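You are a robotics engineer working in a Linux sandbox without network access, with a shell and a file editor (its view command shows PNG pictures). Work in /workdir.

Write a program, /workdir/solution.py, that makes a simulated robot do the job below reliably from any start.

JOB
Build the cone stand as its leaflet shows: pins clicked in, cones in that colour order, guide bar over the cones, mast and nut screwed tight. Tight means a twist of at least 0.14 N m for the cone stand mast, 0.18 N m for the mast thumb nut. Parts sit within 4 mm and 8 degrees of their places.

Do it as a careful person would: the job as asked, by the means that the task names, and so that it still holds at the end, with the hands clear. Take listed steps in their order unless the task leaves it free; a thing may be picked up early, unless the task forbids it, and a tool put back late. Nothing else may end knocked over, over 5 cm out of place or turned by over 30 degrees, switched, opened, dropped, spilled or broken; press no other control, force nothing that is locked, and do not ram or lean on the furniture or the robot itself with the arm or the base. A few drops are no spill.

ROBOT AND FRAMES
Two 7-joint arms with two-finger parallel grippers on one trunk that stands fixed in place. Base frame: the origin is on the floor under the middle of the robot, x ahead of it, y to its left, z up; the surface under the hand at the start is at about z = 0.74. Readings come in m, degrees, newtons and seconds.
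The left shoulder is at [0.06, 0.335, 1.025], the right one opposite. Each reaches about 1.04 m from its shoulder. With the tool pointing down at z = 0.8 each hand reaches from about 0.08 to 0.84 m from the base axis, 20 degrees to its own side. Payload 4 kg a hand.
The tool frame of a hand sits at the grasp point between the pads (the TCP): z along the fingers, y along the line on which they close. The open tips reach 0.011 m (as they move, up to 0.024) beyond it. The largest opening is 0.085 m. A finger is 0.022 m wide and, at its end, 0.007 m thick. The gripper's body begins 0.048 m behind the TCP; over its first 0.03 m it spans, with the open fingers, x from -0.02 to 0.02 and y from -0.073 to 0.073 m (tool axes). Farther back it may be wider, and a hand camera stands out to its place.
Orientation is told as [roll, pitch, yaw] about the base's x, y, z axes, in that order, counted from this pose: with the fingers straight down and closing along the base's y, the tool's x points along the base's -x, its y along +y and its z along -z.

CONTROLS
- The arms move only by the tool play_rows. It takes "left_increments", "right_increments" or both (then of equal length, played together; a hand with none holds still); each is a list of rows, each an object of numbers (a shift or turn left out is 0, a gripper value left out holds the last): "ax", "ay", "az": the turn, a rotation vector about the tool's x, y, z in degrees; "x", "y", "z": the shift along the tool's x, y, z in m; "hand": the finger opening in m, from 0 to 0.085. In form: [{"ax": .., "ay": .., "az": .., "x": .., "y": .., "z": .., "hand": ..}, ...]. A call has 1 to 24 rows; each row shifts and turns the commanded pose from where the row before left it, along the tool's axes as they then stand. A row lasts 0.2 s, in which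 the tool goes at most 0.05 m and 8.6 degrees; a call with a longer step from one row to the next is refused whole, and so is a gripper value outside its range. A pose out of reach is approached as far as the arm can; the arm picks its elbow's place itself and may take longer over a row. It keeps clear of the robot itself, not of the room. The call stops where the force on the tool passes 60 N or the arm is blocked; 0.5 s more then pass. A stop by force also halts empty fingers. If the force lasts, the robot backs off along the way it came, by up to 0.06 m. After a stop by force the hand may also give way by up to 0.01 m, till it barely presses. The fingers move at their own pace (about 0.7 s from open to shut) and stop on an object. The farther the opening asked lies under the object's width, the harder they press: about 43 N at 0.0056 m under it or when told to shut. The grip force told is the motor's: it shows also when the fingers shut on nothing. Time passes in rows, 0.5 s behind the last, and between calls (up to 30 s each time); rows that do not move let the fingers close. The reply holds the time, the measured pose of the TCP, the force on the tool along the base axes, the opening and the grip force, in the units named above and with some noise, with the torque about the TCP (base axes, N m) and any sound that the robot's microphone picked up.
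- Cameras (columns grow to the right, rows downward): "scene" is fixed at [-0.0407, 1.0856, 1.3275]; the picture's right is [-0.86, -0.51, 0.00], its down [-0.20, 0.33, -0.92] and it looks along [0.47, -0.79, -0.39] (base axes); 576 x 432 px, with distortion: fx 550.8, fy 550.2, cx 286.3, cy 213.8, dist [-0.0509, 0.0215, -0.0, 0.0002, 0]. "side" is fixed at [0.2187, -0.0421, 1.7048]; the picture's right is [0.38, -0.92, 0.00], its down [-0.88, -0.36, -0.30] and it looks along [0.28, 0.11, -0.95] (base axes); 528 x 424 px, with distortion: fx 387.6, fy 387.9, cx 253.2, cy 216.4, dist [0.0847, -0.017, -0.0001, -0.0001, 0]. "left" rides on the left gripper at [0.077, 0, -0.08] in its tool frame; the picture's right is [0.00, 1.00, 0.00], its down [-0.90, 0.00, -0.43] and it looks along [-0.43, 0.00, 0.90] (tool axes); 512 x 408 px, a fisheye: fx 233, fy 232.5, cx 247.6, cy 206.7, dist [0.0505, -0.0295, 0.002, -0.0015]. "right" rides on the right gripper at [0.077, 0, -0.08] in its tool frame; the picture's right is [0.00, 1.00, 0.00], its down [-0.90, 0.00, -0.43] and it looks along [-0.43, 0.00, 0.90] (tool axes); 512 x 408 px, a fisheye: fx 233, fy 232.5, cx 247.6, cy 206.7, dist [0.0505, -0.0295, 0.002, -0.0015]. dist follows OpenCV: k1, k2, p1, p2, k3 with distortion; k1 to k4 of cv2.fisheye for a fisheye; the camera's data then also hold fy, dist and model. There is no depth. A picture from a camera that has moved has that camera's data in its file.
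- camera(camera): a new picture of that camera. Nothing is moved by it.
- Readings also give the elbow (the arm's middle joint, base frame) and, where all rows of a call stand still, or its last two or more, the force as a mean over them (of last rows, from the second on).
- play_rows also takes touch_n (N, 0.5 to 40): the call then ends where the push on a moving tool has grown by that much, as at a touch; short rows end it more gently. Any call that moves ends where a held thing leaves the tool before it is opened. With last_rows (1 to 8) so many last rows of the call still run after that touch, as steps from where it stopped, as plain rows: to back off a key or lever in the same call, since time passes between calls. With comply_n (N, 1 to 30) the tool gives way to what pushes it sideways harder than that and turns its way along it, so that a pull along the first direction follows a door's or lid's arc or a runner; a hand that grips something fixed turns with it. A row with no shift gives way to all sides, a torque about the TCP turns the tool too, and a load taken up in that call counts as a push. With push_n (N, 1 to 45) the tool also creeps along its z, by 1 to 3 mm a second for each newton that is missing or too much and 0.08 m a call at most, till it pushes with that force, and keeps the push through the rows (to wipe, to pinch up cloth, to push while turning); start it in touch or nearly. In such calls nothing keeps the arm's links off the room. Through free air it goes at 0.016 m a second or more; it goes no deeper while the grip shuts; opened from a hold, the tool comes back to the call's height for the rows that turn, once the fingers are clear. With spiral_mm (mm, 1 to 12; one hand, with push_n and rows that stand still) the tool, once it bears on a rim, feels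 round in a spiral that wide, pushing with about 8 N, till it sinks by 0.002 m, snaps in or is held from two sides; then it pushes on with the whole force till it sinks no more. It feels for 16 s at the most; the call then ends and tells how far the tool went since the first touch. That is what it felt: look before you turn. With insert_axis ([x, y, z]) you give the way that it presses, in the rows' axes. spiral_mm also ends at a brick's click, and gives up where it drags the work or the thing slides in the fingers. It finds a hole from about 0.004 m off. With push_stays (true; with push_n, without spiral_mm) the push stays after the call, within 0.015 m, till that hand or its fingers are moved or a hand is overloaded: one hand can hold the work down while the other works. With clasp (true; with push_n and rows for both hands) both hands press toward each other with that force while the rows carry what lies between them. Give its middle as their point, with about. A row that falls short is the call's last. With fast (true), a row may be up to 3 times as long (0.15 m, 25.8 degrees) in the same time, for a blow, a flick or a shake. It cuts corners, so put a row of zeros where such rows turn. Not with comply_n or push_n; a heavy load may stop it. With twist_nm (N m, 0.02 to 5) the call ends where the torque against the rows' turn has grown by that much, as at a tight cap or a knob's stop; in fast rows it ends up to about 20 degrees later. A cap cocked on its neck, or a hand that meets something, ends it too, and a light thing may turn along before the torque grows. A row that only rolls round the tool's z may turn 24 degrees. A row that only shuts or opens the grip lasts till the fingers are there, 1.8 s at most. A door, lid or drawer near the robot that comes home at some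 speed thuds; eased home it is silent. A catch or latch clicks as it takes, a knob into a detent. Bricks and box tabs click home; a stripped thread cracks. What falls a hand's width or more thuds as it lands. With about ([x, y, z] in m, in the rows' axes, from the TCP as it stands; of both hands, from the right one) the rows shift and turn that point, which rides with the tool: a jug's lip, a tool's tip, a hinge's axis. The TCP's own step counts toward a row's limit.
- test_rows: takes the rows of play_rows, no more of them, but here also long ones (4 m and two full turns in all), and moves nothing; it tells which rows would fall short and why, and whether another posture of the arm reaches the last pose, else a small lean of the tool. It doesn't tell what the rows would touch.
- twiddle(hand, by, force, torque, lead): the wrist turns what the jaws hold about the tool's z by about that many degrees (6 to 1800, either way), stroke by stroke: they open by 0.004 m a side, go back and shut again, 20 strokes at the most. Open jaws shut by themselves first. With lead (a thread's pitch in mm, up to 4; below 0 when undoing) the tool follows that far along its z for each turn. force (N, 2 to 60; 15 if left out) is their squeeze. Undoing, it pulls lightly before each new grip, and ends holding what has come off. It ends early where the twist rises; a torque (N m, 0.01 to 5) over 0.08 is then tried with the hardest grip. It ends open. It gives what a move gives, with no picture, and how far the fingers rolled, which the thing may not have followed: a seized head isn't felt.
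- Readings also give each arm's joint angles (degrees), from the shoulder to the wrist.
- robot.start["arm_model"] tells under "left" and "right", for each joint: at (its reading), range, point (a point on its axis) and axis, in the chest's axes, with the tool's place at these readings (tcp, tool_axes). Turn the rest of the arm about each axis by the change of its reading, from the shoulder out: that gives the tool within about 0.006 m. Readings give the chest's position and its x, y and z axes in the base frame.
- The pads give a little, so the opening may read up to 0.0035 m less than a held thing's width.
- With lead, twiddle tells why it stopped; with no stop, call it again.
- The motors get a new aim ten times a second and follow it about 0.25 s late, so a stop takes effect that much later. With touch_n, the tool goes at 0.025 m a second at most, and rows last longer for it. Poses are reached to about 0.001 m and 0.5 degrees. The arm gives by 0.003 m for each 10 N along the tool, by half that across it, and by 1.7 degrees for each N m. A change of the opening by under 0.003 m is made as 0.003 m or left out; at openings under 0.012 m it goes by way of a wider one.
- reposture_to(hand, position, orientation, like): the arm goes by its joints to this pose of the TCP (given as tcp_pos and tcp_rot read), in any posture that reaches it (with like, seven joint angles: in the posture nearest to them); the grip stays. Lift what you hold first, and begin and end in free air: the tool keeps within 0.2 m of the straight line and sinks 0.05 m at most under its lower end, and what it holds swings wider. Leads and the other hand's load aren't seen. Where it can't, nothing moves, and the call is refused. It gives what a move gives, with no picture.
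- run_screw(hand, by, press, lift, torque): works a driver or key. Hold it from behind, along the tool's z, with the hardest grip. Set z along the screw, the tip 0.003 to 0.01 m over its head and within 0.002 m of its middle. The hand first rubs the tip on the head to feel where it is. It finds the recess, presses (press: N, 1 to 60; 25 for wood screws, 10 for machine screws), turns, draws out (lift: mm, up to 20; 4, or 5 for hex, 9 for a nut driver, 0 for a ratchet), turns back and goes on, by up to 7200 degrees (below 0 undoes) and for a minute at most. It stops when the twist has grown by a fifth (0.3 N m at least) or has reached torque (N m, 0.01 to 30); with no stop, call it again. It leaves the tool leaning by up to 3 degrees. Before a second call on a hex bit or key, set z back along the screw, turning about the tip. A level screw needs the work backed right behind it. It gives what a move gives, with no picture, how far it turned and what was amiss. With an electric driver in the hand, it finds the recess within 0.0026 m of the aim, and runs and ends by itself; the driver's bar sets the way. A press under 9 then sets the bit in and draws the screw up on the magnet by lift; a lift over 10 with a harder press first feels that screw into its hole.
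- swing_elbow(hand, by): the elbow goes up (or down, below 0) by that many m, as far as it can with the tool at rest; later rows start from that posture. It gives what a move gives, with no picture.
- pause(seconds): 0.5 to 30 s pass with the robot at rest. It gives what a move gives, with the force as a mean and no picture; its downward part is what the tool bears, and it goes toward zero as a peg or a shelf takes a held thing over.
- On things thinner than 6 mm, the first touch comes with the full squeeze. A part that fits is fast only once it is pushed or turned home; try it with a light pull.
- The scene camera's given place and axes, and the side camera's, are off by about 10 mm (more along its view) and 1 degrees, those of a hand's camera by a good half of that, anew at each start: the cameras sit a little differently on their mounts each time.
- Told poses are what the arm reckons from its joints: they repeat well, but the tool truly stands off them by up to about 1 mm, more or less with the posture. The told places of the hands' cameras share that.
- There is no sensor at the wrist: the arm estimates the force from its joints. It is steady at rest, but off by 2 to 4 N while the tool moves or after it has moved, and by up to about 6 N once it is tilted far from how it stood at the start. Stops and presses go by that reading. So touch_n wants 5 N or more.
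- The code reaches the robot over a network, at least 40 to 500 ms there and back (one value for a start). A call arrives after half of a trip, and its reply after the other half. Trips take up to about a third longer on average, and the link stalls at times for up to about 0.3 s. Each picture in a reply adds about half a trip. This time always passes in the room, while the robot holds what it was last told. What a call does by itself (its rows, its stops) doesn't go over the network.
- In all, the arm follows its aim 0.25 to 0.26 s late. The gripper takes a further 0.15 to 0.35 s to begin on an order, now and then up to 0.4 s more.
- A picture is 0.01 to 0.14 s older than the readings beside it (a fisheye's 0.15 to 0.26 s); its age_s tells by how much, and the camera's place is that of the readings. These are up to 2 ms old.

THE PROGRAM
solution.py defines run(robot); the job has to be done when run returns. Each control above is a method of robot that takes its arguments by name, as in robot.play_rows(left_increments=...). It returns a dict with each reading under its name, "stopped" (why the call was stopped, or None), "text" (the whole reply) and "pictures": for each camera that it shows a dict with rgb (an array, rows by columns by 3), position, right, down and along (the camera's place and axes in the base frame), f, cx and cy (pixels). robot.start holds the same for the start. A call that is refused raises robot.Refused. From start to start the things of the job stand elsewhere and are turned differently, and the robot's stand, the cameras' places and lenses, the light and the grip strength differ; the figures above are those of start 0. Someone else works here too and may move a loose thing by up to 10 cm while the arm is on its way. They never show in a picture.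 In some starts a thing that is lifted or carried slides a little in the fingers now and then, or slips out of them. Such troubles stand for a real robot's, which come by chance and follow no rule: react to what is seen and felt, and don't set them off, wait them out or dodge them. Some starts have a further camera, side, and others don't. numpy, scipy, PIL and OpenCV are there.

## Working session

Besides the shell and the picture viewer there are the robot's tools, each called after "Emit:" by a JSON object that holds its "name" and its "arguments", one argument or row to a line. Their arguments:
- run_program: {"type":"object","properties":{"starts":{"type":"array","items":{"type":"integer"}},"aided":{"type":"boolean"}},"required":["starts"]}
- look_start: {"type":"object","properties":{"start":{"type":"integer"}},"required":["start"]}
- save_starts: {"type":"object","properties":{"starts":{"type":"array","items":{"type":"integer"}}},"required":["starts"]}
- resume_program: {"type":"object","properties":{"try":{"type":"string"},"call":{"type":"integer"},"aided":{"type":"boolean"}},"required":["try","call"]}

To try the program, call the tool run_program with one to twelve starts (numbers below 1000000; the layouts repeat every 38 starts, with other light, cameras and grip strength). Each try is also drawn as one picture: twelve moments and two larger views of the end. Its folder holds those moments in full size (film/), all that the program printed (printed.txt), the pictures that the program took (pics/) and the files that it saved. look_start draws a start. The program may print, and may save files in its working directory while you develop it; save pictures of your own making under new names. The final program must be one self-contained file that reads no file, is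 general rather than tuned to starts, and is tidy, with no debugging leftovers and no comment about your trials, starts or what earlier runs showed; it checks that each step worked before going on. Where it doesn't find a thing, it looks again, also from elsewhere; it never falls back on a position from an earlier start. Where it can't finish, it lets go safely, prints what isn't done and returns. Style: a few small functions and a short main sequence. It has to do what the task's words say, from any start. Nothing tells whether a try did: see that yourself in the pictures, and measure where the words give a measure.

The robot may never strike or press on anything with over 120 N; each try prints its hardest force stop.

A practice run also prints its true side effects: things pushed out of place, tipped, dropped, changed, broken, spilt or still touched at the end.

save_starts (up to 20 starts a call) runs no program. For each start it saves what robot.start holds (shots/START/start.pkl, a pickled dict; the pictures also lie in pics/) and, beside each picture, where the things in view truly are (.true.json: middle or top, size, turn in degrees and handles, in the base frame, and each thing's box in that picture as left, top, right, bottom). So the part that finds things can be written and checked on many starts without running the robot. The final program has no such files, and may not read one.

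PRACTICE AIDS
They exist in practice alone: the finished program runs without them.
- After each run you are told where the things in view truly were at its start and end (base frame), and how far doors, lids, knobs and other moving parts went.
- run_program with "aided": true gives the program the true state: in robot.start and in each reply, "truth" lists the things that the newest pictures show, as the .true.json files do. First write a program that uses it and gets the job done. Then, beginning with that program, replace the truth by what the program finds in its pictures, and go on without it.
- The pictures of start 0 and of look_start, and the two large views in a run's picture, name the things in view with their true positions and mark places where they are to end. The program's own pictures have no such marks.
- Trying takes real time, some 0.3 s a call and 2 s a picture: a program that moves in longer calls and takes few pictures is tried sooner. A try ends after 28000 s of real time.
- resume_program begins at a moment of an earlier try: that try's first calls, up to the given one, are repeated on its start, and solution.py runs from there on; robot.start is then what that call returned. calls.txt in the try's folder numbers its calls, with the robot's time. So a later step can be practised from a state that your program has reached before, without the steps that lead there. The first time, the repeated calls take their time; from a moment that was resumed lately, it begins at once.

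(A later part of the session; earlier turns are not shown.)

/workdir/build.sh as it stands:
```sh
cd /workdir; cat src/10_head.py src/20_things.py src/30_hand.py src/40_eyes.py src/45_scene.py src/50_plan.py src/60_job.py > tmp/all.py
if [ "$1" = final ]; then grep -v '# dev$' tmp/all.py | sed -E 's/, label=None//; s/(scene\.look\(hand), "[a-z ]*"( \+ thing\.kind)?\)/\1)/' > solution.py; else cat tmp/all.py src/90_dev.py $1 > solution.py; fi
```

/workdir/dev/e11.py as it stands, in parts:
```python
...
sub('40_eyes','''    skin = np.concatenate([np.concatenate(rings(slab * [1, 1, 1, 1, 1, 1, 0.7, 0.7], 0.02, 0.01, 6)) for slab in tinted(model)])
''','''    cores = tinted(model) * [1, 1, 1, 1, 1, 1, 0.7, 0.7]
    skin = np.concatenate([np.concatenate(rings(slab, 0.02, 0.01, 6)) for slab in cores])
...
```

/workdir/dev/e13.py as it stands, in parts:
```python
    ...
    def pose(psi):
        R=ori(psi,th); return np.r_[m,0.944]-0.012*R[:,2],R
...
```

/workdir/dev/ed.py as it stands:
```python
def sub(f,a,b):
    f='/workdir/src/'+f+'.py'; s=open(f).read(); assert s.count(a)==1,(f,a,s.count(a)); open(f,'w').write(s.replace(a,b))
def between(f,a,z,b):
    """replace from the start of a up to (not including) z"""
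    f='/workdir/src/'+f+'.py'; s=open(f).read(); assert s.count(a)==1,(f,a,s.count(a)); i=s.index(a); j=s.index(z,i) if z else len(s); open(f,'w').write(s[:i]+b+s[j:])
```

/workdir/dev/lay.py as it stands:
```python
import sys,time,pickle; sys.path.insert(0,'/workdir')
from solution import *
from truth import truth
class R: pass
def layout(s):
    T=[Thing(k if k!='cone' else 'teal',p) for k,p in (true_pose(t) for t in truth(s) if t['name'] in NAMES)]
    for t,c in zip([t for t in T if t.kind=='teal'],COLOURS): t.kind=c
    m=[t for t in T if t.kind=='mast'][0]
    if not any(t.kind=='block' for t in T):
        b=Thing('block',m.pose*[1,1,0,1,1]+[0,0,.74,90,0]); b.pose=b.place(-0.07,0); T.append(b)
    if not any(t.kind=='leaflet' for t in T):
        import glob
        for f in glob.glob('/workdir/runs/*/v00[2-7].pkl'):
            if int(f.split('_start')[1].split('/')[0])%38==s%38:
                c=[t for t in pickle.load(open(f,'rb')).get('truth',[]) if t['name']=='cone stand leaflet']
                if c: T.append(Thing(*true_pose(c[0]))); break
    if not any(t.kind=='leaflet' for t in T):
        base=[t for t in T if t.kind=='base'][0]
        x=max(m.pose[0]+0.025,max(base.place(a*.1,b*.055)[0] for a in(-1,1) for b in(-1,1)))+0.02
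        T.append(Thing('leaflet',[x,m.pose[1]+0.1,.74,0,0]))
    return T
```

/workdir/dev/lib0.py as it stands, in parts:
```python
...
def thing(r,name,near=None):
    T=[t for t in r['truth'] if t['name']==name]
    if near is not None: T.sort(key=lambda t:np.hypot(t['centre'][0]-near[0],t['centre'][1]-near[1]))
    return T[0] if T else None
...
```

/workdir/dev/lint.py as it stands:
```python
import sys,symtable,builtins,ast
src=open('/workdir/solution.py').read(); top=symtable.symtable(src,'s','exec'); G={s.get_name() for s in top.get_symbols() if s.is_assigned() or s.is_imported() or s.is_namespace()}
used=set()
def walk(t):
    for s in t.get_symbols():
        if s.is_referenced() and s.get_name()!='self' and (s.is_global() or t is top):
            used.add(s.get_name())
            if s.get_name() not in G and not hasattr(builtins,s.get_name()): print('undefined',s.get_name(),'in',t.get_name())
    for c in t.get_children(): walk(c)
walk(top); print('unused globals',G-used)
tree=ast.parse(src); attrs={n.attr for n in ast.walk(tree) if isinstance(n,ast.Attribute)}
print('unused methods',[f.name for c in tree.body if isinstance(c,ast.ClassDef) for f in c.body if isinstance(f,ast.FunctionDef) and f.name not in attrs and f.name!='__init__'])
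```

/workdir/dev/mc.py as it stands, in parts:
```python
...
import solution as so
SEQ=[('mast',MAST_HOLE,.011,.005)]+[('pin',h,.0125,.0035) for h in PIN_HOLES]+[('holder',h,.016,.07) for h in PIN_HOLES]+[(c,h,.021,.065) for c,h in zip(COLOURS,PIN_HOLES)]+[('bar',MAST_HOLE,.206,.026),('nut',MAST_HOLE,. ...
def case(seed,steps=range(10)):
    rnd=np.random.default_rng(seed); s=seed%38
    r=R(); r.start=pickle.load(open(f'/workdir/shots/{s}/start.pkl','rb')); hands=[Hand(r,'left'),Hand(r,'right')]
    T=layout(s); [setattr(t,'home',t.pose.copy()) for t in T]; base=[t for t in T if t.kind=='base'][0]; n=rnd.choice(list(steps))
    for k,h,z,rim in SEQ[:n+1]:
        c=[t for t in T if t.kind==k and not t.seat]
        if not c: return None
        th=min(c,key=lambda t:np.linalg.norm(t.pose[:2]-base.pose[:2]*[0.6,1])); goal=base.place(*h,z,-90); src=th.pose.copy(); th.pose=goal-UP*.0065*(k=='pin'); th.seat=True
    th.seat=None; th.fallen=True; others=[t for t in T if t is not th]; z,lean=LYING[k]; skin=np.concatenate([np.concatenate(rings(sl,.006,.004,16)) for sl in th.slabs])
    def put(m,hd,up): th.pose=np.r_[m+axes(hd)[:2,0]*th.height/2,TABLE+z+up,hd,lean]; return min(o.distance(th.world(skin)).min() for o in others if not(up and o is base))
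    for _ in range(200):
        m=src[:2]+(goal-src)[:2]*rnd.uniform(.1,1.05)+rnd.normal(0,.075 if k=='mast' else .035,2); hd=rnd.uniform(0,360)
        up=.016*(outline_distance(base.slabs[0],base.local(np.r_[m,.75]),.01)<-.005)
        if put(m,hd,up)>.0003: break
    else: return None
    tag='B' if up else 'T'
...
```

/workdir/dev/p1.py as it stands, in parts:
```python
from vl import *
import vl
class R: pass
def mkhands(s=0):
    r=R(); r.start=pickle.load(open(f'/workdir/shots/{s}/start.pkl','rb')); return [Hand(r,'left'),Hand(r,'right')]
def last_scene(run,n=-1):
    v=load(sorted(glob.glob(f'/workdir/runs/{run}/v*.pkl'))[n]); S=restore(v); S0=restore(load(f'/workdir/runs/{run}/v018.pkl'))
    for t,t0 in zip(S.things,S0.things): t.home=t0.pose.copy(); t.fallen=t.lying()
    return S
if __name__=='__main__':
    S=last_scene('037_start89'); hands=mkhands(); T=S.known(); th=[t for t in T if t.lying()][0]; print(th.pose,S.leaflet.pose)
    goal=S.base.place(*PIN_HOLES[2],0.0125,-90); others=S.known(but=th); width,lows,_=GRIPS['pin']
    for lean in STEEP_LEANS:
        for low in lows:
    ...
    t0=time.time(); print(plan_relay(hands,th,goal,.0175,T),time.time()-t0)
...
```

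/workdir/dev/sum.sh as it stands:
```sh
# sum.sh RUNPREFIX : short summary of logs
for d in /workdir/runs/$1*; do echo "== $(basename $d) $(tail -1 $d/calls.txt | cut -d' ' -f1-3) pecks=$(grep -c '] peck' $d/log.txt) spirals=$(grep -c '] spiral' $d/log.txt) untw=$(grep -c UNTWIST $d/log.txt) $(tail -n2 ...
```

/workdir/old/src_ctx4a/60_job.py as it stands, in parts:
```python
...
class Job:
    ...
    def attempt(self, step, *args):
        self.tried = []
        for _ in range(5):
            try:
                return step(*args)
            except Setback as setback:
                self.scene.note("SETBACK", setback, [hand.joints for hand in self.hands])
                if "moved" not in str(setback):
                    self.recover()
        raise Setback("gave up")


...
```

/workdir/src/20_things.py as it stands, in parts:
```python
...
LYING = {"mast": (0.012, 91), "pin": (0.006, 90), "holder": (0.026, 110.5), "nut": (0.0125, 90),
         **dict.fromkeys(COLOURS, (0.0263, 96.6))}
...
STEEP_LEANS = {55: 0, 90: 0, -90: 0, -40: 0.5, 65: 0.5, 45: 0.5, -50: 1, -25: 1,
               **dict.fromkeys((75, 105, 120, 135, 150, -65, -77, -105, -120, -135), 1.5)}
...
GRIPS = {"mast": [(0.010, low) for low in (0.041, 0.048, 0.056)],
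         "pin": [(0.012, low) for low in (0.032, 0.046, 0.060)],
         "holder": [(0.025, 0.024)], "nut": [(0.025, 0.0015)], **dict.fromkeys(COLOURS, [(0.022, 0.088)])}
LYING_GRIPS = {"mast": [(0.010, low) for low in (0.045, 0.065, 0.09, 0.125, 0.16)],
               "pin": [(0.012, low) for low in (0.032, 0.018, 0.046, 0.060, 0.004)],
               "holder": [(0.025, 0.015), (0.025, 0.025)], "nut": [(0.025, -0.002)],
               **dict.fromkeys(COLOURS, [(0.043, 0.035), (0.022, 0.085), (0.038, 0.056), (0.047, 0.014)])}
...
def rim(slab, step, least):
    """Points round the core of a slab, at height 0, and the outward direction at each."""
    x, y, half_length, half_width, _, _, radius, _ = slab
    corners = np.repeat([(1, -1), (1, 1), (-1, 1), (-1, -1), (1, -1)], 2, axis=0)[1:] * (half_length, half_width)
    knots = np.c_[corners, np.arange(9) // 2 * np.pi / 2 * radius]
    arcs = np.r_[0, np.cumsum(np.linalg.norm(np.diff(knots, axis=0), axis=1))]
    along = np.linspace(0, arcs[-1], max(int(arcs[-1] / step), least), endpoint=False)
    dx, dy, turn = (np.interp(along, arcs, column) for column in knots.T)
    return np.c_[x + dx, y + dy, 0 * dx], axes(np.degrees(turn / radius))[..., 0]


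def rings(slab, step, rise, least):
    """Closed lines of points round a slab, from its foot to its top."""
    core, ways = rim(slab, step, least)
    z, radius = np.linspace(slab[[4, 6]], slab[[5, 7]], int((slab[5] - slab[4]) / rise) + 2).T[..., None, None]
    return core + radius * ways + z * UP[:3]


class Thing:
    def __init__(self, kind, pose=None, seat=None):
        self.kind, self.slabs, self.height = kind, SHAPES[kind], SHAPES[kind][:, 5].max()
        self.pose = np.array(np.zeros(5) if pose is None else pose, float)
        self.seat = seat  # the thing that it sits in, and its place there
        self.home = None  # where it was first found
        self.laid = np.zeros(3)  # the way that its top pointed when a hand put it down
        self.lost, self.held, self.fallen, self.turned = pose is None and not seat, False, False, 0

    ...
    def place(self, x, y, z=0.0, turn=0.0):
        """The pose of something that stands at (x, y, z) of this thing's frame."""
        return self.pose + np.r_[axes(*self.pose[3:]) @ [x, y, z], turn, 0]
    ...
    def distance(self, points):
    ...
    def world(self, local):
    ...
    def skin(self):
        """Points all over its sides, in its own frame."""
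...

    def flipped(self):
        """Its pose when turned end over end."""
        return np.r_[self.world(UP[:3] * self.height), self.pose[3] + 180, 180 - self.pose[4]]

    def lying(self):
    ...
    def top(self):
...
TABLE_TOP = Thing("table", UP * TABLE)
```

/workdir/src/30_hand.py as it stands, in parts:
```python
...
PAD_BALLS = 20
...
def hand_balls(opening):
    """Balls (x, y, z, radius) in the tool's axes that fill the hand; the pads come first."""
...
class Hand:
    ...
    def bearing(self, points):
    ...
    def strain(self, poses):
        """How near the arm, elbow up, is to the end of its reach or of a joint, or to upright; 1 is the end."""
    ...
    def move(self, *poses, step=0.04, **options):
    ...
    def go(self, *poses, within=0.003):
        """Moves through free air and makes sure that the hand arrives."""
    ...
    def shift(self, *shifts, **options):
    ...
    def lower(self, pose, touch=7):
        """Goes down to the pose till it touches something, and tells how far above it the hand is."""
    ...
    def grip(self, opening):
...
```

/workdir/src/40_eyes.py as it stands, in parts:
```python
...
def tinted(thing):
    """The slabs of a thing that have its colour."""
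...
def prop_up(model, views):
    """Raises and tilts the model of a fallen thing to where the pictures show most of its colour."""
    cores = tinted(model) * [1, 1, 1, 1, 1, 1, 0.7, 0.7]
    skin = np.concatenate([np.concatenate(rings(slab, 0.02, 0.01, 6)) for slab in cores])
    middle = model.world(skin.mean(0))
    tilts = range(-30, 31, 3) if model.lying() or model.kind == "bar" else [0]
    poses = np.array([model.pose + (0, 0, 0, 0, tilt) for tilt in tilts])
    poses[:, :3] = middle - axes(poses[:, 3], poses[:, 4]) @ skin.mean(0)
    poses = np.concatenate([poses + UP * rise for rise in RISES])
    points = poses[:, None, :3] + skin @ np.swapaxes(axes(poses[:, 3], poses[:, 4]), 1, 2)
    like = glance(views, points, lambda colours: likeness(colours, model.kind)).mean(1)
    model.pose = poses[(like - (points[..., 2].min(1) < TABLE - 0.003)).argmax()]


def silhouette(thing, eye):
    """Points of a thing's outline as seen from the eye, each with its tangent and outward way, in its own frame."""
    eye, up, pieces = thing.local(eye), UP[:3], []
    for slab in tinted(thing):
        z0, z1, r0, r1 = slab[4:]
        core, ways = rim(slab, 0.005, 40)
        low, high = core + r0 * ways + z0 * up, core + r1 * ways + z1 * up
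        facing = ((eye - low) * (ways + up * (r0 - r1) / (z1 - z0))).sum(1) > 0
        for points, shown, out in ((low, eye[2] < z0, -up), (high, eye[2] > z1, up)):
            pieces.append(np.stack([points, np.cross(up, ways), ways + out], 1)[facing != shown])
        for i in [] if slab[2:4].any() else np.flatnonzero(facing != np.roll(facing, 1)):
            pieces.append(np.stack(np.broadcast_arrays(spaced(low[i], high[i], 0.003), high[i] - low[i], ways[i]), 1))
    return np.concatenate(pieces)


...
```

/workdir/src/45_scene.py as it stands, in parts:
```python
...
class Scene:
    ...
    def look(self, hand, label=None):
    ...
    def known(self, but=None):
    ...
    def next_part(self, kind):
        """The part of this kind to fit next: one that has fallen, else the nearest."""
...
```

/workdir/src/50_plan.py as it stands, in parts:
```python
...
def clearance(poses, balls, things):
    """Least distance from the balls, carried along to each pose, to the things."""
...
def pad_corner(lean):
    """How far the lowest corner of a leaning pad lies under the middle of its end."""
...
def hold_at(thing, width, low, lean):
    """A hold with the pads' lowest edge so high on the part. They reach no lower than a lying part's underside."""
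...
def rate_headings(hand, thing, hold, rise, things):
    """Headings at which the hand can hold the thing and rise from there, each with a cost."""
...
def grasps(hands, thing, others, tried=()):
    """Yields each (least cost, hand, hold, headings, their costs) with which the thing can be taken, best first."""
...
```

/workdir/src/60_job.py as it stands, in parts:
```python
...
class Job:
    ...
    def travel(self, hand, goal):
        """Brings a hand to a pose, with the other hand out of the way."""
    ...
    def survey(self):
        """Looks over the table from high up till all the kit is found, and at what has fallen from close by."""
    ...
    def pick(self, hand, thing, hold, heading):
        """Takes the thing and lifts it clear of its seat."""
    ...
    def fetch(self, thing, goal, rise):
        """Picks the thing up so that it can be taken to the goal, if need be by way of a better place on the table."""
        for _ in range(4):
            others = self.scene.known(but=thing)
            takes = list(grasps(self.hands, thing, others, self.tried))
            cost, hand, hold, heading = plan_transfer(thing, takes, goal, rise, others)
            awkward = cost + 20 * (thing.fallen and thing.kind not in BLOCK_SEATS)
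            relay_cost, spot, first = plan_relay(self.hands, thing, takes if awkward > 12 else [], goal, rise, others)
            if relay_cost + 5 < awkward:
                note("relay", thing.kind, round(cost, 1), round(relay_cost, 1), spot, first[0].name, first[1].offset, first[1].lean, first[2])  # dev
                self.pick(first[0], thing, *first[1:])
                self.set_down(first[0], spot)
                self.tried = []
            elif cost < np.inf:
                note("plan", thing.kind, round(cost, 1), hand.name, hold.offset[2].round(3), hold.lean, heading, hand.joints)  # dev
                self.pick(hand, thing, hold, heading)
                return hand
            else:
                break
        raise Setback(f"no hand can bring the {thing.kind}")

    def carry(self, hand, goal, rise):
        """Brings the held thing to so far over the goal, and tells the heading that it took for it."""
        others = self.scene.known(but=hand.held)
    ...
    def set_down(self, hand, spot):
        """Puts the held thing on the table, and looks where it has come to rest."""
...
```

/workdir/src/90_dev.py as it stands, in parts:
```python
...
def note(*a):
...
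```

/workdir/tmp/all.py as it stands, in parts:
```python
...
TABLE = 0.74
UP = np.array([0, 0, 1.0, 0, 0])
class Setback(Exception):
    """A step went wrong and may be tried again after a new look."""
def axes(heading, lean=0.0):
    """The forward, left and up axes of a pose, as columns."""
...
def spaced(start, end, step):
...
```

```bash
cd /workdir && sed -i "s/('pin',h,.0125,.0035)/('pin',h,.006,.010)/; s/th.pose=goal-UP\*.0065\*(k=='pin')/th.pose=goal.copy()/" dev/mc.py && cat > dev/mc2.py <<'EOF'
from mc import *
import mc
def skews(hands,th,others,free):
    """least skew at which the open jaws get round the part (and, if free, the part can turn)"""
    for sk in (20,-20,35,-35,50,-50,65,-65):
        for width,low in LYING_GRIPS[th.kind]:
            c=th.world(UP[:3]*(low+.013)); t=Thing(th.kind,th.pose+(0,0,0,sk,0)); t.fallen=True; t.pose[:3]+=c-t.world(UP[:3]*(low+.013))
            if free and min(o.distance(t.world(t.skin())).min() for o in others if o.top()>c[2]-.003)<1e-4: continue
            op=width/np.cos(np.radians(sk))+.022*abs(np.tan(np.radians(sk)))+.011
            if op>.085: continue
            for lean in STEEP_LEANS:
                h=hold_at(t,width,low,lean)._replace(opening=op)
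                if any((rate_headings(a,t,h,.04,others)[1]<np.inf).any() for a in hands): return sk
    return None
for seed in range(int(sys.argv[1]),int(sys.argv[2])):
    c=case(seed)
    if not c: continue
    hands,th,others,goal,rise,tag=c
    if next(grasps(hands,th,others),None): print(seed,th.kind,tag,'ok',flush=True); continue
    noobs=next(grasps(hands,th,[]),None) is not None
    blockers=[o.kind for o in others if o.distance(th.world(UP[:3]*th.height/2))<.25 and next(grasps(hands,th,[p for p in others if p is not o]),None)] if noobs else []
    print(seed,th.kind,tag,'FAIL',th.world(UP[:3]*th.height/2)[:2].round(2),round(th.pose[3]%180),'reach' if not noobs else blockers,'skew',skews(hands,th,others,False),'free',skews(hands,th,others,True),flush=True)
EOF
sh build.sh; (timeout 560 ./py mc2.py 0 200 > tmp/mcA.txt 2>&1 &  timeout 560 ./py mc2.py 200 400 > tmp/mcB.txt 2>&1; wait); cat tmp/mcA.txt tmp/mcB.txt | awk '{n[$2]++; if($4=="FAIL") f[$2]++} END{for(k in n) print k,n[k],f[k]+0}'; grep -h -v ' ok' tmp/mcA.txt tmp/mcB.txt | cut -c1-130
```

```text
orange 49 2
pink 43 1
pin 113 13
mast 39 1
holder 122 21
teal 34 1
1 holder B FAIL [0.66 0.2 ] 112 ['pin'] skew None free None
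12 holder B FAIL [0.65 0.22] 126 ['pin'] skew 20 free 20
38 pin E FAIL [0.67 0.17] 173 ['base'] skew None free None
47 mast T FAIL [0.63 0.1 ] 5 ['pin', 'block'] skew None free None
64 holder B FAIL [0.6  0.14] 129 ['pin'] skew 20 free 20
66 pink T FAIL [ 0.8  -0.19] 87 reach skew None free None
68 holder B FAIL [0.62 0.18] 171 ['pin'] skew 35 free -35
87 holder T FAIL [ 0.71 -0.09] 83 ['nut'] skew 20 free None
96 teal T FAIL [0.63 0.06] 17 ['block'] skew None free None
101 pin B FAIL [0.68 0.23] 106 ['mast', 'pin'] skew 20 free 20
102 holder T FAIL [0.51 0.26] 151 ['bar'] skew -35 free -35
115 holder T FAIL [ 0.68 -0.19] 46 ['orange'] skew -20 free -20
118 pin E FAIL [0.67 0.14] 178 ['block'] skew None free None
121 pin E FAIL [0.56 0.1 ] 5 ['base'] skew None free None
125 holder T FAIL [0.64 0.24] 116 ['base'] skew 50 free 50
126 pin E FAIL [0.67 0.11] 0 ['block'] skew None free None
144 pin E FAIL [ 0.64 -0.01] 5 ['block'] skew None free None
145 holder B FAIL [0.62 0.13] 95 ['pin'] skew 35 free 35
163 holder T FAIL [0.51 0.28] 90 ['bar'] skew 20 free 20
171 orange T FAIL [ 0.68 -0.14] 140 ['teal', 'block'] skew 20 free 20
188 holder B FAIL [0.67 0.16] 46 ['pin'] skew 20 free -50
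199 holder B FAIL [0.56 0.26] 8 ['pin'] skew -50 free -50
218 holder T FAIL [ 0.79 -0.16] 82 ['leaflet'] skew -20 free -20
228 holder T FAIL [0.54 0.07] 90 ['block'] skew 35 free -50
238 holder B FAIL [0.67 0.13] 125 ['pin'] skew None free None
247 pin E FAIL [ 0.69 -0.04] 3 ['block'] skew 50 free None
254 pin E FAIL [0.54 0.1 ] 13 ['block'] skew None free None
258 holder B FAIL [0.63 0.09] 19 [] skew 50 free None
268 holder T FAIL [ 0.77 -0.04] 98 ['leaflet'] skew 20 free 20
274 holder T FAIL [0.61 0.16] 26 ['block'] skew 35 free 35
276 holder T FAIL [ 0.59 -0.11] 52 ['teal'] skew -35 free -35
277 pin E FAIL [0.65 0.07] 3 ['block'] skew None free None
280 pin E FAIL [0.65 0.16] 83 ['base'] skew -20 free None
290 pin E FAIL [ 0.59 -0.06] 174 ['block'] skew -20 free None
310 pin E FAIL [ 0.64 -0.01] 6 ['block'] skew None free None
342 orange T FAIL [0.73 0.14] 174 ['block', 'leaflet'] skew None free None
372 holder B FAIL [0.63 0.12] 10 ['pin'] skew -35 free 50
379 holder T FAIL [ 0.62 -0.06] 50 ['orange'] skew 20 free 20
387 pin E FAIL [0.64 0.  ] 2 ['block'] skew 35 free None
```

```bash
cd /workdir && cp -r src old/src_ctx7c && cat >> src/50_plan.py <<'EOF'
def plan_stroke(hands, thing, way, length, others):
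    """The best (hand, start, end) for shut fingers that push a thing so far along this way; None if there is none."""
    core, balls, found = thing.world(thing.core()), hand_balls(0), []
    middle, across = core.mean(0), np.cross(UP[:3], way)
    behind = -((core - middle) @ way)[abs((core - middle) @ across) < 0.02].min()
    for hand, lean, aside in product(hands, (0, 20, 35, 50), (0, 0.007, -0.007)):
        x, y, z = middle - way * (behind + 0.022) + across * aside
        z = max(z - 0.01, core[:, 2].min() - 0.002) + pad_corner(lean)
        starts = np.array([(x, y, z, heading, lean) for heading in hand.bearing(middle) + np.arange(-150, 151, 15)])
        down, along = spaced(0.06, 0, 0.015)[:, None] * UP, spaced(0, length + 0.02, 0.01)[:, None] * np.r_[way, 0, 0]
        paths = starts[:, None] + np.r_[down, along, along[-1] + down]
        paths = paths[hand.strain(paths).max(1) < 1]
        clear = np.minimum(clearance(paths, balls, others).min(1), clearance(paths[:, :len(down)], balls, [thing]).min(1))
        clear = np.minimum(clear, clearance(paths, balls[PAD_BALLS:], [TABLE_TOP]).min(1))
        found += [(min(room, 0.006) - abs(aside) / 3 - lean / 3e4, hand, path[len(down)], path[-1])
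                  for room, path in zip(clear, paths) if room > 0.001]
    return max(found, key=lambda stroke: stroke[0])[1:] if found else None


def plan_push(hands, thing, others):
    """A stroke that pushes a fallen thing, which no hand can take where it is, to a place where one can."""
    core = thing.world(thing.core())
    for length, turn in product((0.025, 0.05, 0.08, 0.12), (0, 180, 90, -90, 30, -30, 150, -150, 60, -60, 120, -120)):
        way = axes(thing.pose[3] + turn)[:, 0]
        swept = core + spaced(0.005, length, 0.005)[:, None, None] * way
        moved = Thing(thing.kind, thing.pose + np.r_[way * length, 0, 0])
        if all(other.distance(swept).min() > 0 for other in others) and next(grasps(hands, moved, others), None):
            stroke = plan_stroke(hands, thing, way, length, others)
            if stroke:
                return stroke
    return None


EOF
cat > dev/e12.py <<'EOF'
from ed import *
sub('20_things','''    def flipped(self):''','''    def core(self):
        """Points a little under its skin, in its own frame."""
        return np.concatenate([np.concatenate(rings(slab * [1, 1, 1, 1, 1, 1, 0.7, 0.7], 0.02, 0.01, 6))
                               for slab in self.slabs])

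    def flipped(self):''')
EOF
./py e12.py; sh build.sh; cat > dev/mc3.py <<'EOF'
from mc import *
for seed in [int(l.split()[0]) for l in open(sys.argv[1]) if 'FAIL' in l]:
    hands,th,others,goal,rise,tag=case(seed); t0=time.time(); p=plan_push(hands,th,others)
    print(seed,th.kind,tag,p and (p[0].name,p[1].round(2).tolist(),round(float(np.linalg.norm(p[2]-p[1])),3)),f'{time.time()-t0:.0f}s',flush=True)
EOF
(timeout 560 ./py mc3.py /workdir/tmp/mcA.txt > tmp/mcC.txt 2>&1 &  timeout 560 ./py mc3.py /workdir/tmp/mcB.txt > tmp/mcD.txt 2>&1; wait); cat tmp/mcC.txt tmp/mcD.txt | cut -c1-100
cat > dev/m7.py <<'EOF'
from p1 import *
S=last_scene('042_start113'); hands=mkhands(); th=[t for t in S.known() if t.lying()][0]; print(th.pose,S.leaflet.pose); t0=time.time()
print(plan_push(hands,th,S.known(but=th)),time.time()-t0)
th.pose=np.array([.808,.079,.7663,257,96.6]); print(plan_push(hands,th,S.known(but=th)),time.time()-t0)
EOF
./py m7.py
```

```text
1 holder B None 5s
12 holder B None 10s
38 pin E None 14s
47 mast T None 4s
64 holder B ('right', [0.64, 0.13, 0.78, 101.82, 50.0], 0.045) 2s
66 pink T None 10s
68 holder B ('left', [0.58, 0.16, 0.77, 104.65, 0.0], 0.045) 1s
87 holder T ('right', [0.7, -0.14, 0.76, -129.63, 0.0], 0.045) 1s
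96 teal T ('left', [0.7, 0.08, 0.76, -175.79, 0.0], 0.07) 6s
101 pin B ('left', [0.63, 0.26, 0.77, 80.44, 35.0], 0.07) 10s
102 holder T ('right', [0.46, 0.27, 0.76, 83.18, 35.0], 0.07) 4s
115 holder T ('right', [0.7, -0.21, 0.76, 73.37, 20.0], 0.045) 1s
118 pin E ('left', [0.73, 0.15, 0.75, -92.46, 0.0], 0.14) 9s
121 pin E ('left', [0.62, 0.1, 0.75, -174.42, 20.0], 0.07) 7s
125 holder T ('left', [0.64, 0.29, 0.76, -129.76, 0.0], 0.07) 3s
126 pin E ('left', [0.61, 0.12, 0.75, -5.57, 0.0], 0.07) 6s
144 pin E ('right', [0.7, -0.0, 0.75, -0.95, 20.0], 0.1) 9s
145 holder B None 9s
163 holder T ('left', [0.51, 0.23, 0.76, -157.45, 0.0], 0.045) 1s
171 orange T None 2s
188 holder B ('left', [0.65, 0.11, 0.78, -30.79, 20.0], 0.045) 2s
199 holder B ('left', [0.53, 0.23, 0.77, 126.66, 0.0], 0.045) 2s
218 holder T ('right', [0.8, -0.21, 0.76, 13.39, 20.0], 0.045) 2s
228 holder T ('left', [0.54, 0.02, 0.76, -133.77, 0.0], 0.045) 1s
238 holder B None 11s
247 pin E None 8s
254 pin E ('right', [0.6, 0.12, 0.75, -77.35, 0.0], 0.1) 11s
258 holder B None 12s
268 holder T ('right', [0.81, -0.03, 0.76, 67.4, 35.0], 0.045) 1s
274 holder T ('left', [0.66, 0.16, 0.76, -152.6, 0.0], 0.14) 5s
276 holder T ('right', [0.56, -0.14, 0.76, 143.2, 20.0], 0.045) 1s
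277 pin E ('left', [0.71, 0.08, 0.75, -84.09, 0.0], 0.1) 10s
280 pin E ('left', [0.65, 0.22, 0.75, -106.86, 0.0], 0.045) 1s
290 pin E ('left', [0.65, -0.06, 0.75, -186.94, 0.0], 0.045) 1s
310 pin E None 11s
342 orange T None 4s
372 holder B None 12s
379 holder T ('right', [0.65, -0.03, 0.76, -18.62, 0.0], 0.045) 1s
387 pin E ('right', [0.58, 0.01, 0.75, 0.32, 0.0], 0.045) 2s
[  0.805   0.092   0.792 252.997 121.866] [ 0.835  0.069  0.74  -0.093  0.   ]
None 0.48027539253234863
None 0.9764261245727539
```

```bash
cd /workdir && cat > dev/e13.py <<'EOF'
from ed import *
between('20_things','    def core(self):','    def flipped(self):','')
sub('20_things','''class Thing:''','''def core(slabs):
    """Points a little under the sides of the slabs."""
    return np.concatenate([np.concatenate(rings(slab * [1, 1, 1, 1, 1, 1, 0.7, 0.7], 0.02, 0.01, 6)) for slab in slabs])


class Thing:''')
sub('20_things','''    core, ways = rim(slab, step, least)
''','''    inner, ways = rim(slab, step, least)
''')
sub('20_things','return core + radius * ways','return inner + radius * ways')
sub('20_things','Points round the core of a slab, at height 0,','Points round a slab without its rounding, at height 0,')
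sub('40_eyes','''        core, ways = rim(slab, 0.005, 40)
        low, high = core + r0 * ways + z0 * up, core + r1 * ways + z1 * up''','''        inner, ways = rim(slab, 0.005, 40)
        low, high = inner + r0 * ways + z0 * up, inner + r1 * ways + z1 * up''')
between('40_eyes','    cores = tinted(model) *','    middle = model.world(skin','    skin = core(tinted(model))\n')
between('50_plan','def plan_stroke(',None,'''def push_stroke(hands, thing, way, length, others):
    """The best (hand, start, end) for shut fingers that push a thing so far along this way; None if there is none."""
    points, balls, across = thing.world(core(thing.slabs)), hand_balls(0), np.cross(UP[:3], way)
    middle, strokes = points.mean(0), []
    behind = ((middle - points) @ way)[abs((middle - points) @ across) < 0.02].max() + 0.022
    down, along = spaced(0.06, 0, 0.015)[:, None] * UP, spaced(0, length + 0.02, 0.01)[:, None] * np.r_[way, 0, 0]
    for hand, lean, aside in product(hands, (0, 20, 35, 50), (0, 0.007, -0.007)):
        x, y, z = middle - way * behind + across * aside
        z = max(z - 0.01, points[:, 2].min() - 0.001, TABLE + 0.002) + pad_corner(lean)
        starts = np.array([(x, y, z, heading, lean) for heading in hand.bearing(middle) + np.arange(-150, 151, 15)])
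        paths = starts[:, None] + np.r_[down, along, along[-1] + down]
        paths = paths[hand.strain(paths).max(1) < 1]
        rooms = np.c_[clearance(paths, balls, others), clearance(paths[:, :len(down)], balls, [thing]),
                      clearance(paths, balls[PAD_BALLS:], [TABLE_TOP])].min(1)
        strokes += [(min(room, 0.006) - abs(aside) / 3 - lean / 3e4, hand, path[len(down)], path[-1])
                    for room, path in zip(rooms, paths) if room > 0.001]
    return max(strokes, key=lambda stroke: stroke[0])[1:] if strokes else None


def plan_push(hands, thing, others):
    """A stroke that pushes a fallen thing, which no hand can take where it is, to a place where one can."""
    points = thing.world(core(thing.slabs))
    for length, turn in product((0.025, 0.05, 0.08, 0.12), (0, 180, 90, -90, 30, -30, 150, -150, 60, -60, 120, -120)):
        way = axes(thing.pose[3] + turn)[:, 0]
        swept = points + spaced(0.005, length, 0.005)[:, None, None] * way
        moved = Thing(thing.kind, thing.pose + np.r_[way * length, 0, 0])
        if all(other.distance(swept).min() > 0 for other in others) and next(grasps(hands, moved, others), None):
            stroke = push_stroke(hands, thing, way, length, others)
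            if stroke:
                return stroke
    return None


''')
sub('60_job','''            else:
                break
        raise Setback(f"no hand can bring the {thing.kind}")
''','''            elif not self.push_free(thing):
                break
        raise Setback(f"no hand can bring the {thing.kind}")

    def push_free(self, thing):
        """Pushes a fallen thing out of a tight spot and looks where it lies then. Tells if there was a way to."""
        stroke = thing.fallen and plan_push(self.hands, thing, self.scene.known(but=thing))
        if not stroke:
            return False
        hand, start, end = stroke
        note("push", thing.kind, thing.pose, hand.name, start, end)  # dev
        hand.grip(0)
        self.travel(hand, start + UP * 0.06)
        hand.go(start + UP * 0.02, within=0.001)
        if hand.lower(start) < 0.004:
            hand.move(np.r_[end[:2], start[2:]], step=0.005, touch_n=7)
        note("pushed", hand.pose, hand.reply["stopped"])  # dev
        self.scene.look(hand, "fitted pushed")  # dev
        hand.go(hand.pose + UP * 0.06)
        thing.lost = True
        self.survey()
        return True
''')
sub('60_job','''        for _ in range(4):
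            others = self.scene.known(but=thing)''','''        for _ in range(5):
            others = self.scene.known(but=thing)''')
EOF
./py e13.py; cat > dev/x_push.py <<'EOF'


# ---- dev harness: lay a pin (or holder) down, roll it against the block or base, then go on with that part
_steps = steps
def wedge(job, kind):
    S = job.scene; t = S.next_part(kind); others = S.known(but=t); z, lean = LYING[kind]
    spots = [(w, Thing(kind, w.place(x, side * (half + gap), z, turn)), side) for gap in (0.04, 0.05) for w, half in ((S.block, 0.022), (S.base, 0.057))
             for side in (1, -1) for x in (-0.03, 0.03, 0) for turn in (0, 180)]
    takes = list(grasps(job.hands, t, others))
    for wall, th, side in spots:
        th.pose[4] = lean
        if min(o.distance(th.world(th.skin())).min() for o in others) < 0.012: continue
        way = -side * axes(wall.pose[3])[:, 1]
        if not push_stroke(job.hands, th, way, 0.005, others): continue
        for hand in job.hands:
            for l in (35, 25):
                hold = hold_at(t, *GRIPS[kind][0], l); hs, cs = rate_headings(hand, t, hold, 0.04, others)
                spot = th.pose.copy(); spot[4] = 86
                if (cs < 9).any() and (rate_headings(hand, Thing(kind, spot), hold, 0.06, others)[1] < 9).any():
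                    job.pick(hand, t, hold, hs[cs.argmin()]); job.set_down(hand, spot)
                    st = push_stroke(job.hands, t, way, 0.005, others)
                    note("WEDGE", wall.kind, st and st[1])
                    if not st: return
                    h, a, b = st; h.grip(0); job.travel(h, a + UP * 0.06); h.lower(a)
                    h.move(a + np.r_[way * 0.07, 0, 0], step=0.003, touch_n=5); h.shift(-way * 0.004); h.go(h.pose + UP * 0.06)
                    t.lost = True; job.survey(); return
    note("NO WEDGE")
def steps(job):
    for s in _steps(job):
        if s[0] == "pin 2": return
        if "screwing" in s[0]: s = (*s[:4], 300, s[5], False)
        if s[0] == "pin 1": yield "wedge", wedge, job, "pin"
        yield s
EOF
sh build.sh dev/x_push.py; ./py lint.py; ./py m7.py
```

```text
unused globals {'run'}
unused methods []
[  0.805   0.092   0.792 252.997 121.866] [ 0.835  0.069  0.74  -0.093  0.   ]
None 0.46250104904174805
None 0.911334753036499
```

Emit:
{"name": "run_program", "arguments": {
  "starts": [99,103,116,118],
  "aided": true
}}

```text
start 99: the program ran to its end; ended at 871 s after 416 calls; force stops 0; side effects: none; picture: runs/043_start99/film.png
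truly, at the start (base frame, m): cone stand base middle [0.667, 0.128, 0.748], turned -103.0 degrees; cone holder middle [0.72, -0.12, 0.762], turned -159.0 degrees; hemming thread cone middle [0.403, -0.278, 0.789], turned -153.0 degrees; cone holder middle [0.458, -0.17, 0.762], turned -125.0 degrees; hemming thread cone middle [0.587, -0.25, 0.789], turned -136.0 degrees; cone holder middle [0.684, -0.237, 0.762], turned 96.0 degrees; hemming thread cone middle [0.555, -0.15, 0.789], turned -102.0 degrees; thread guide bar middle [0.439, 0.236, 0.746], turned 168.0 degrees; cone stand mast middle [0.664, -0.044, 0.869], turned -96.0 degrees; spool pin middle [0.52, -0.029, 0.796], turned -96.0 degrees; spool pin middle [0.565, -0.034, 0.796], turned -96.0 degrees; spool pin middle [0.609, -0.038, 0.796], turned -96.0 degrees; mast thumb nut middle [0.51, 0.06, 0.747], turned -156.0 degrees; pin block middle [0.594, -0.037, 0.753], turned -96.0 degrees; quilt block frame middle [0.645, 0.385, 0.749], turned -90.0 degrees; square patch middle [0.545, 0.535, 0.753], turned -90.0 degrees
truly, at the end (base frame, m): cone stand base middle [0.668, 0.128, 0.748], turned -103.0 degrees; cone holder middle [0.72, -0.12, 0.762], turned -159.0 degrees; hemming thread cone middle [0.403, -0.278, 0.789], turned -153.0 degrees; cone holder middle [0.458, -0.17, 0.762], turned -125.0 degrees; hemming thread cone middle [0.587, -0.25, 0.789], turned -136.0 degrees; cone holder middle [0.684, -0.237, 0.762], turned 96.0 degrees; hemming thread cone middle [0.555, -0.15, 0.789], turned -102.0 degrees; thread guide bar middle [0.439, 0.236, 0.746], turned 168.0 degrees; cone stand mast middle [0.704, 0.12, 0.863], turned -66.0 degrees; spool pin middle [0.662, 0.201, 0.786],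 turned -126.0 degrees; spool pin middle [0.566, -0.023, 0.796], turned -102.0 degrees; spool pin middle [0.61, -0.032, 0.796], turned -101.0 degrees; mast thumb nut middle [0.51, 0.06, 0.747], turned -156.0 degrees; square patch middle [0.545, 0.535, 0.753], turned -90.0 degrees; strip patch middle [0.575, 0.6, 0.753], turned -90.0 degrees; strip patch middle [0.59, 0.665, 0.753], turned -90.0 degrees

start 103: the program ran to its end; ended at 663 s after 406 calls; force stops 0; side effects: none; picture: runs/043_start103/film.png
truly, at the start (base frame, m): cone stand base middle [0.705, 0.061, 0.748], turned -101.0 degrees; cone holder middle [0.5, -0.204, 0.762], turned -122.0 degrees; hemming thread cone middle [0.779, -0.233, 0.789], turned 101.0 degrees; cone holder middle [0.375, 0.044, 0.762], turned -6.0 degrees; hemming thread cone middle [0.765, -0.318, 0.789], turned -168.0 degrees; cone holder middle [0.6, -0.185, 0.762], turned -149.0 degrees; hemming thread cone middle [0.415, -0.209, 0.789], turned -106.0 degrees; thread guide bar middle [0.526, 0.082, 0.746], turned -57.0 degrees; cone stand mast middle [0.722, -0.107, 0.869], turned -89.0 degrees; spool pin middle [0.577, -0.11, 0.796], turned -89.0 degrees; spool pin middle [0.622, -0.109, 0.796], turned -89.0 degrees; spool pin middle [0.667, -0.108, 0.796], turned -89.0 degrees; mast thumb nut middle [0.565, -0.044, 0.747], turned -132.0 degrees; quilt block frame middle [0.645, 0.335, 0.749], turned -90.0 degrees; square patch middle [0.545, 0.485, 0.753], turned -90.0 degrees; pin block middle [0.652, -0.108, 0.753], turned -89.0 degrees
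truly, at the end (base frame, m): cone stand base middle [0.706, 0.061, 0.748], turned -101.0 degrees; cone holder middle [0.5, -0.204, 0.762], turned -122.0 degrees; hemming thread cone middle [0.779, -0.233, 0.789], turned 101.0 degrees; cone holder middle [0.375, 0.044, 0.762], turned -6.0 degrees; hemming thread cone middle [0.765, -0.318, 0.789], turned -168.0 degrees; cone holder middle [0.6, -0.185, 0.762], turned -149.0 degrees; hemming thread cone middle [0.415, -0.209, 0.789], turned -106.0 degrees; thread guide bar middle [0.526, 0.082, 0.746], turned -57.0 degrees; cone stand mast middle [0.742, 0.054, 0.863], turned -66.0 degrees; spool pin middle [0.697, 0.133, 0.786], turned -121.0 degrees; spool pin middle [0.622, -0.109, 0.796], turned -89.0 degrees; spool pin middle [0.667, -0.108, 0.796], turned -89.0 degrees; mast thumb nut middle [0.565, -0.044, 0.747], turned -132.0 degrees; square patch middle [0.545, 0.485, 0.753], turned -90.0 degrees; strip patch middle [0.575, 0.55, 0.753], turned -90.0 degrees; strip patch middle [0.59, 0.615, 0.753], turned -90.0 degrees

start 116: the program ran to its end; ended at 2011 s after 1208 calls; force stops 0; side effects: none; picture: runs/043_start116/film.png
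truly, at the start (base frame, m): cone stand base middle [0.714, 0.297, 0.748], turned -82.0 degrees; cone holder middle [0.556, -0.011, 0.762], turned -109.0 degrees; hemming thread cone middle [0.83, -0.129, 0.789], turned 23.0 degrees; cone holder middle [0.537, 0.227, 0.762], turned -84.0 degrees; hemming thread cone middle [0.641, 0.027, 0.789], turned -106.0 degrees; cone holder middle [0.744, -0.091, 0.762], turned -22.0 degrees; hemming thread cone middle [0.425, 0.039, 0.789], turned 105.0 degrees; thread guide bar middle [0.417, 0.295, 0.746], turned 114.0 degrees; cone stand mast middle [0.732, 0.116, 0.869], turned -101.0 degrees; spool pin middle [0.59, 0.143, 0.796], turned -101.0 degrees; spool pin middle [0.634, 0.135, 0.796], turned -101.0 degrees; spool pin middle [0.678, 0.126, 0.796], turned -101.0 degrees; mast thumb nut middle [0.714, 0.044, 0.747], turned 33.0 degrees; pin block middle [0.664, 0.129, 0.753], turned -101.0 degrees; quilt block frame middle [0.645, 0.535, 0.749], turned -90.0 degrees
truly, at the end (base frame, m): cone stand base middle [0.714, 0.297, 0.748], turned -82.0 degrees; cone holder middle [0.556, -0.011, 0.762], turned -109.0 degrees; hemming thread cone middle [0.83, -0.129, 0.789], turned 23.0 degrees; cone holder middle [0.537, 0.227, 0.762], turned -84.0 degrees; hemming thread cone middle [0.641, 0.027, 0.789], turned -106.0 degrees; cone holder middle [0.744, -0.091, 0.762], turned -22.0 degrees; hemming thread cone middle [0.425, 0.039, 0.789], turned 105.0 degrees; thread guide bar middle [0.417, 0.295, 0.746], turned 114.0 degrees; cone stand mast middle [0.751, 0.302, 0.863], turned -10.0 degrees; spool pin middle [0.683, 0.365, 0.786], turned 161.0 degrees; spool pin middle [0.635, 0.137, 0.796], turned -102.0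 degrees; spool pin middle [0.679, 0.128, 0.796], turned -102.0 degrees; mast thumb nut middle [0.714, 0.044, 0.747], turned 33.0 degrees; square patch middle [0.545, 0.685, 0.753], turned -90.0 degrees; quilt block frame middle [0.644, 0.538, 0.749], turned -89.0 degrees; strip patch middle [0.575, 0.75, 0.753], turned -90.0 degrees

start 118: the program ran to its end; ended at 1002 s after 677 calls; force stops 0; side effects: none; picture: runs/043_start118/film.png
truly, at the start (base frame, m): cone stand base middle [0.671, 0.296, 0.748], turned -76.0 degrees; cone holder middle [0.39, 0.153, 0.762], turned -179.0 degrees; hemming thread cone middle [0.611, -0.101, 0.789], turned -162.0 degrees; cone holder middle [0.479, 0.054, 0.762], turned 165.0 degrees; hemming thread cone middle [0.535, -0.154, 0.789], turned -91.0 degrees; cone holder middle [0.713, -0.06, 0.762], turned 92.0 degrees; hemming thread cone middle [0.455, -0.126, 0.789], turned 136.0 degrees; thread guide bar middle [0.455, 0.33, 0.746], turned 25.0 degrees; cone stand mast middle [0.715, 0.114, 0.869], turned -92.0 degrees; spool pin middle [0.57, 0.118, 0.796], turned -92.0 degrees; spool pin middle [0.615, 0.117, 0.796], turned -92.0 degrees; spool pin middle [0.66, 0.116, 0.796], turned -92.0 degrees; mast thumb nut middle [0.43, 0.221, 0.747], turned 66.0 degrees; pin block middle [0.645, 0.116, 0.753], turned -92.0 degrees; quilt block frame middle [0.595, 0.535, 0.749], turned -90.0 degrees
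truly, at the end (base frame, m): cone stand base middle [0.668, 0.296, 0.748], turned -76.0 degrees; cone holder middle [0.39, 0.153, 0.762], turned -179.0 degrees; hemming thread cone middle [0.611, -0.101, 0.789], turned -162.0 degrees; cone holder middle [0.479, 0.054, 0.762], turned 165.0 degrees; hemming thread cone middle [0.535, -0.154, 0.789], turned -91.0 degrees; cone holder middle [0.713, -0.06, 0.762], turned 92.0 degrees; hemming thread cone middle [0.455, -0.126, 0.789], turned 136.0 degrees; thread guide bar middle [0.455, 0.33, 0.746], turned 25.0 degrees; cone stand mast middle [0.704, 0.306, 0.863], turned 21.0 degrees; spool pin middle [0.63, 0.359, 0.786], turned -152.0 degrees; spool pin middle [0.615, 0.117, 0.796], turned -92.0 degrees; spool pin middle [0.66, 0.115, 0.796], turned -92.0 degrees; mast thumb nut middle [0.43, 0.221, 0.747], turned 66.0 degrees; quilt block frame middle [0.595, 0.535, 0.749], turned -90.0 degrees; square patch middle [0.495, 0.685, 0.753], turned -90.0 degrees; strip patch middle [0.525, 0.75, 0.753], turned -90.0 degrees
```

```bash
cd /workdir; for s in 99 103 116 118; do echo "== $s"; grep -E 'WEDGE|push|SETBACK|relay| fallen|plan pin|click|fitted pin' runs/043_start$s/log.txt | sed -E 's/ \[\[.*//; s/np.float64//g; s/base\([^)]*\) //; s/  +/ /g' | cut -c1-175 | head -24; done
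```

```text
== 99
[442] fallen pin [0.846 0.465] [ 0.559 -0.096 0.747 354.388 91.392] ('L', [1.0, -0.1, -0.3], 'tilt', 90)
[442] WEDGE block [ 0.523 -0.118 0.756 -27.56 20. ]
[629] fallen pin [0.551 0.286] [ 0.561 -0.05 0.77 361.432 108.053] ('L', [1.3, 5.0, 11.5], 'tilt', 90)
[629] relay pin inf 16.0 [ 0.54 0.14 0.746 0. 90. ] left [0.011 0. 0.075] -120 1.4320870536247412
[788] fallen pin [0.48 0.909] [ 0.539 0.136 0.747 359.878 91.233] ('L', [0.7, 0.0, -0.3], 'tilt', 90)
[788] plan pin 1.0 right 0.047 55 179.8778054115001 [27.6, 66.1, -62.0, 50.9, 53.9, 85.7, 95.9]
[832] click True [-0.125 0.171 -8.038] [ 1.2 -2.2 14.1]
[860] v99 fitted pin pin(0.662,0.201,0.746 y-126 t2)
== 103
[338] fallen pin [0.827 0.407] [ 0.616 0.114 0.747 258.003 92.004] ('L', [-0.1, 0.4, -0.3], 'tilt', 90)
[338] WEDGE base [ 0.597 0.152 0.753 -168.496 0. ]
[452] fallen pin [0.474 0.82 ] [ 0.649 0.107 0.748 258.387 92.125] ('L', [-0.2, 0.4, 0.1], 'tilt', 90)
[452] push pin [ 0.649 0.107 0.748 258.387 92.125] left [ 0.638 0.087 0.753 -108.147 0. ] [ 0.647 0.131 0.753 -108.147 0. ]
[452] pushed [ 0.647 0.13 0.754 -108.1 0.1 ] None
[471] v69 fitted pushed pin(0.664,0.179,0.739 y-11 t90)
[591] fallen pin [0.445 0.799] [ 0.657 0.141 0.749 258.583 94.063] ('L', [0.3, 0.5, 0.1], 'tilt', 90)
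[591] plan pin 4.9 left 0.075 55 78.5825730540555 [-29.1, 14.9, -0.7, 78.7, 0.2, 86.5, 28.3]
[618] click True [ 0.385 0.369 -5.644] [ 1.4 -0.8 14.1]
[655] v94 fitted pin pin(0.697,0.133,0.746 y-121 t2)
== 116
[328] fallen pin [0.869 0.451] [ 0.622 0.075 0.747 348.03 91.489] ('L', [0.4, -0.8, -0.1], 'tilt', 90)
[328] WEDGE block [ 0.584 0.056 0.753 -175.562 0. ]
[472] fallen pin [0.838 0.413] [ 0.629 0.108 0.747 348.576 91.688] ('L', [0.4, 0.1, -0.3], 'tilt', 90)
[472] push pin [ 0.629 0.108 0.747 348.576 91.688] left [ 0.649 0.097 0.753 -97.319 0. ] [ 0.605 0.106 0.753 -97.319 0. ]
[472] pushed [ 0.605 0.106 0.753 -97.301 -0.2 ] None
[493] v69 fitted pushed pin(0.555,0.125,0.738 y76 t90) pin(0.635,0.137,0.756 y-102 t0)
[600] fallen pin [0.898 0.518] [ 0.594 0.115 0.746 346.665 90.822] ('L', [0.8, -0.8, -0.4], 'tilt', 90)
[600] plan pin 4.7 right 0.061 55 166.6649882607664 [28.6, 68.3, -57.5, 38.8, 51.5, 88.6, 102.2]
[624] click False [ 0.426 0.624 -1.442] [ 1.7 2.3 21.2]
[697] SETBACK the pin doesn't click in
[821] fallen pin [0.53 0.593] [ 0.65 0.409 0.752 202.99 95.638] ('L', [0.8, -0.6, 2.5], 'tilt', 90)
[821] relay pin inf 9.2 [ 0.5 0.14 0.746 0. 90. ] left [-0.006 0. 0.043] 90 22.990414579166753
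[839] SETBACK the fingers met something at the pin
[978] fallen pin [0.515 0.633] [ 0.65 0.41 0.75 202.177 93.457] ('L', [1.1, -0.2, 1.6], 'tilt', 90)
[978] relay pin inf 10.0 [ 0.5 0.14 0.746 0. 90. ] left [0.009 0. 0.045] -105 -157.82260584402218
[997] SETBACK the fingers met something at the pin
[1121] fallen pin [0.514 0.574] [ 0.65 0.408 0.753 203.508 95.665] ('L', [0.6, -0.9, 2.9], 'tilt', 90)
[1121] relay pin inf 9.7 [ 0.5 0.14 0.746 0. 90. ] left [0.006 0. 0.043] -90 -156.49193643644838
[1141] SETBACK the fingers met something at the pin
[1263] fallen pin [0.541 0.514] [ 0.722 0.44 0.747 25.183 84.185] ('L', [1.6, -1.2, 5.1], 'tilt', 90)
[1263] plan pin 9.0 left 0.047 65 -154.81723363085783 [-29.1, 14.9, -0.7, 78.7, 0.2, 86.5, 28.3]
[1281] SETBACK the fingers missed the pin
[1404] fallen pin [0.544 0.528] [ 0.726 0.432 0.747 27.979 81.296] ('L', [1.2, -1.9, 6.7], 'tilt', 90)
[1404] relay pin inf 18.4 [ 0.46 0.14 0.746 135. 90. ] left [-0.011 0. 0.019] 55 -152.02057704861306
== 118
[145] SETBACK the mast doesn't find its hole
[288] SETBACK the mast doesn't find its hole
[597] fallen mast [0.587 0.067] [ 0.634 -0.011 0.754 1.23 91.022] ('L', [0.7, -1.1, 1.2], 'tilt', 91)
[803] fallen pin [0.899 0.475] [ 0.617 0.177 0.747 358.368 91.137] ('L', [0.6, -0.9, 0.4], 'tilt', 90)
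[803] WEDGE block [ 0.584 0.204 0.753 -121.71 0. ]
[943] fallen pin [0.876 0.465] [ 0.616 0.164 0.747 -1.727 90.962] ('L', [-0.0, -0.8, 0.4], 'tilt', 90)
[943] plan pin 7.6 right 0.047 55 178.27295400277424 [32.7, 69.1, -52.3, 32.7, 47.6, 89.2, 106.0]
[970] click True [ 0.24 0.06 -6.358] [-1.6 3. 10.3]
[988] v111 fitted pin pin(0.63,0.359,0.746 y-152 t1)
```

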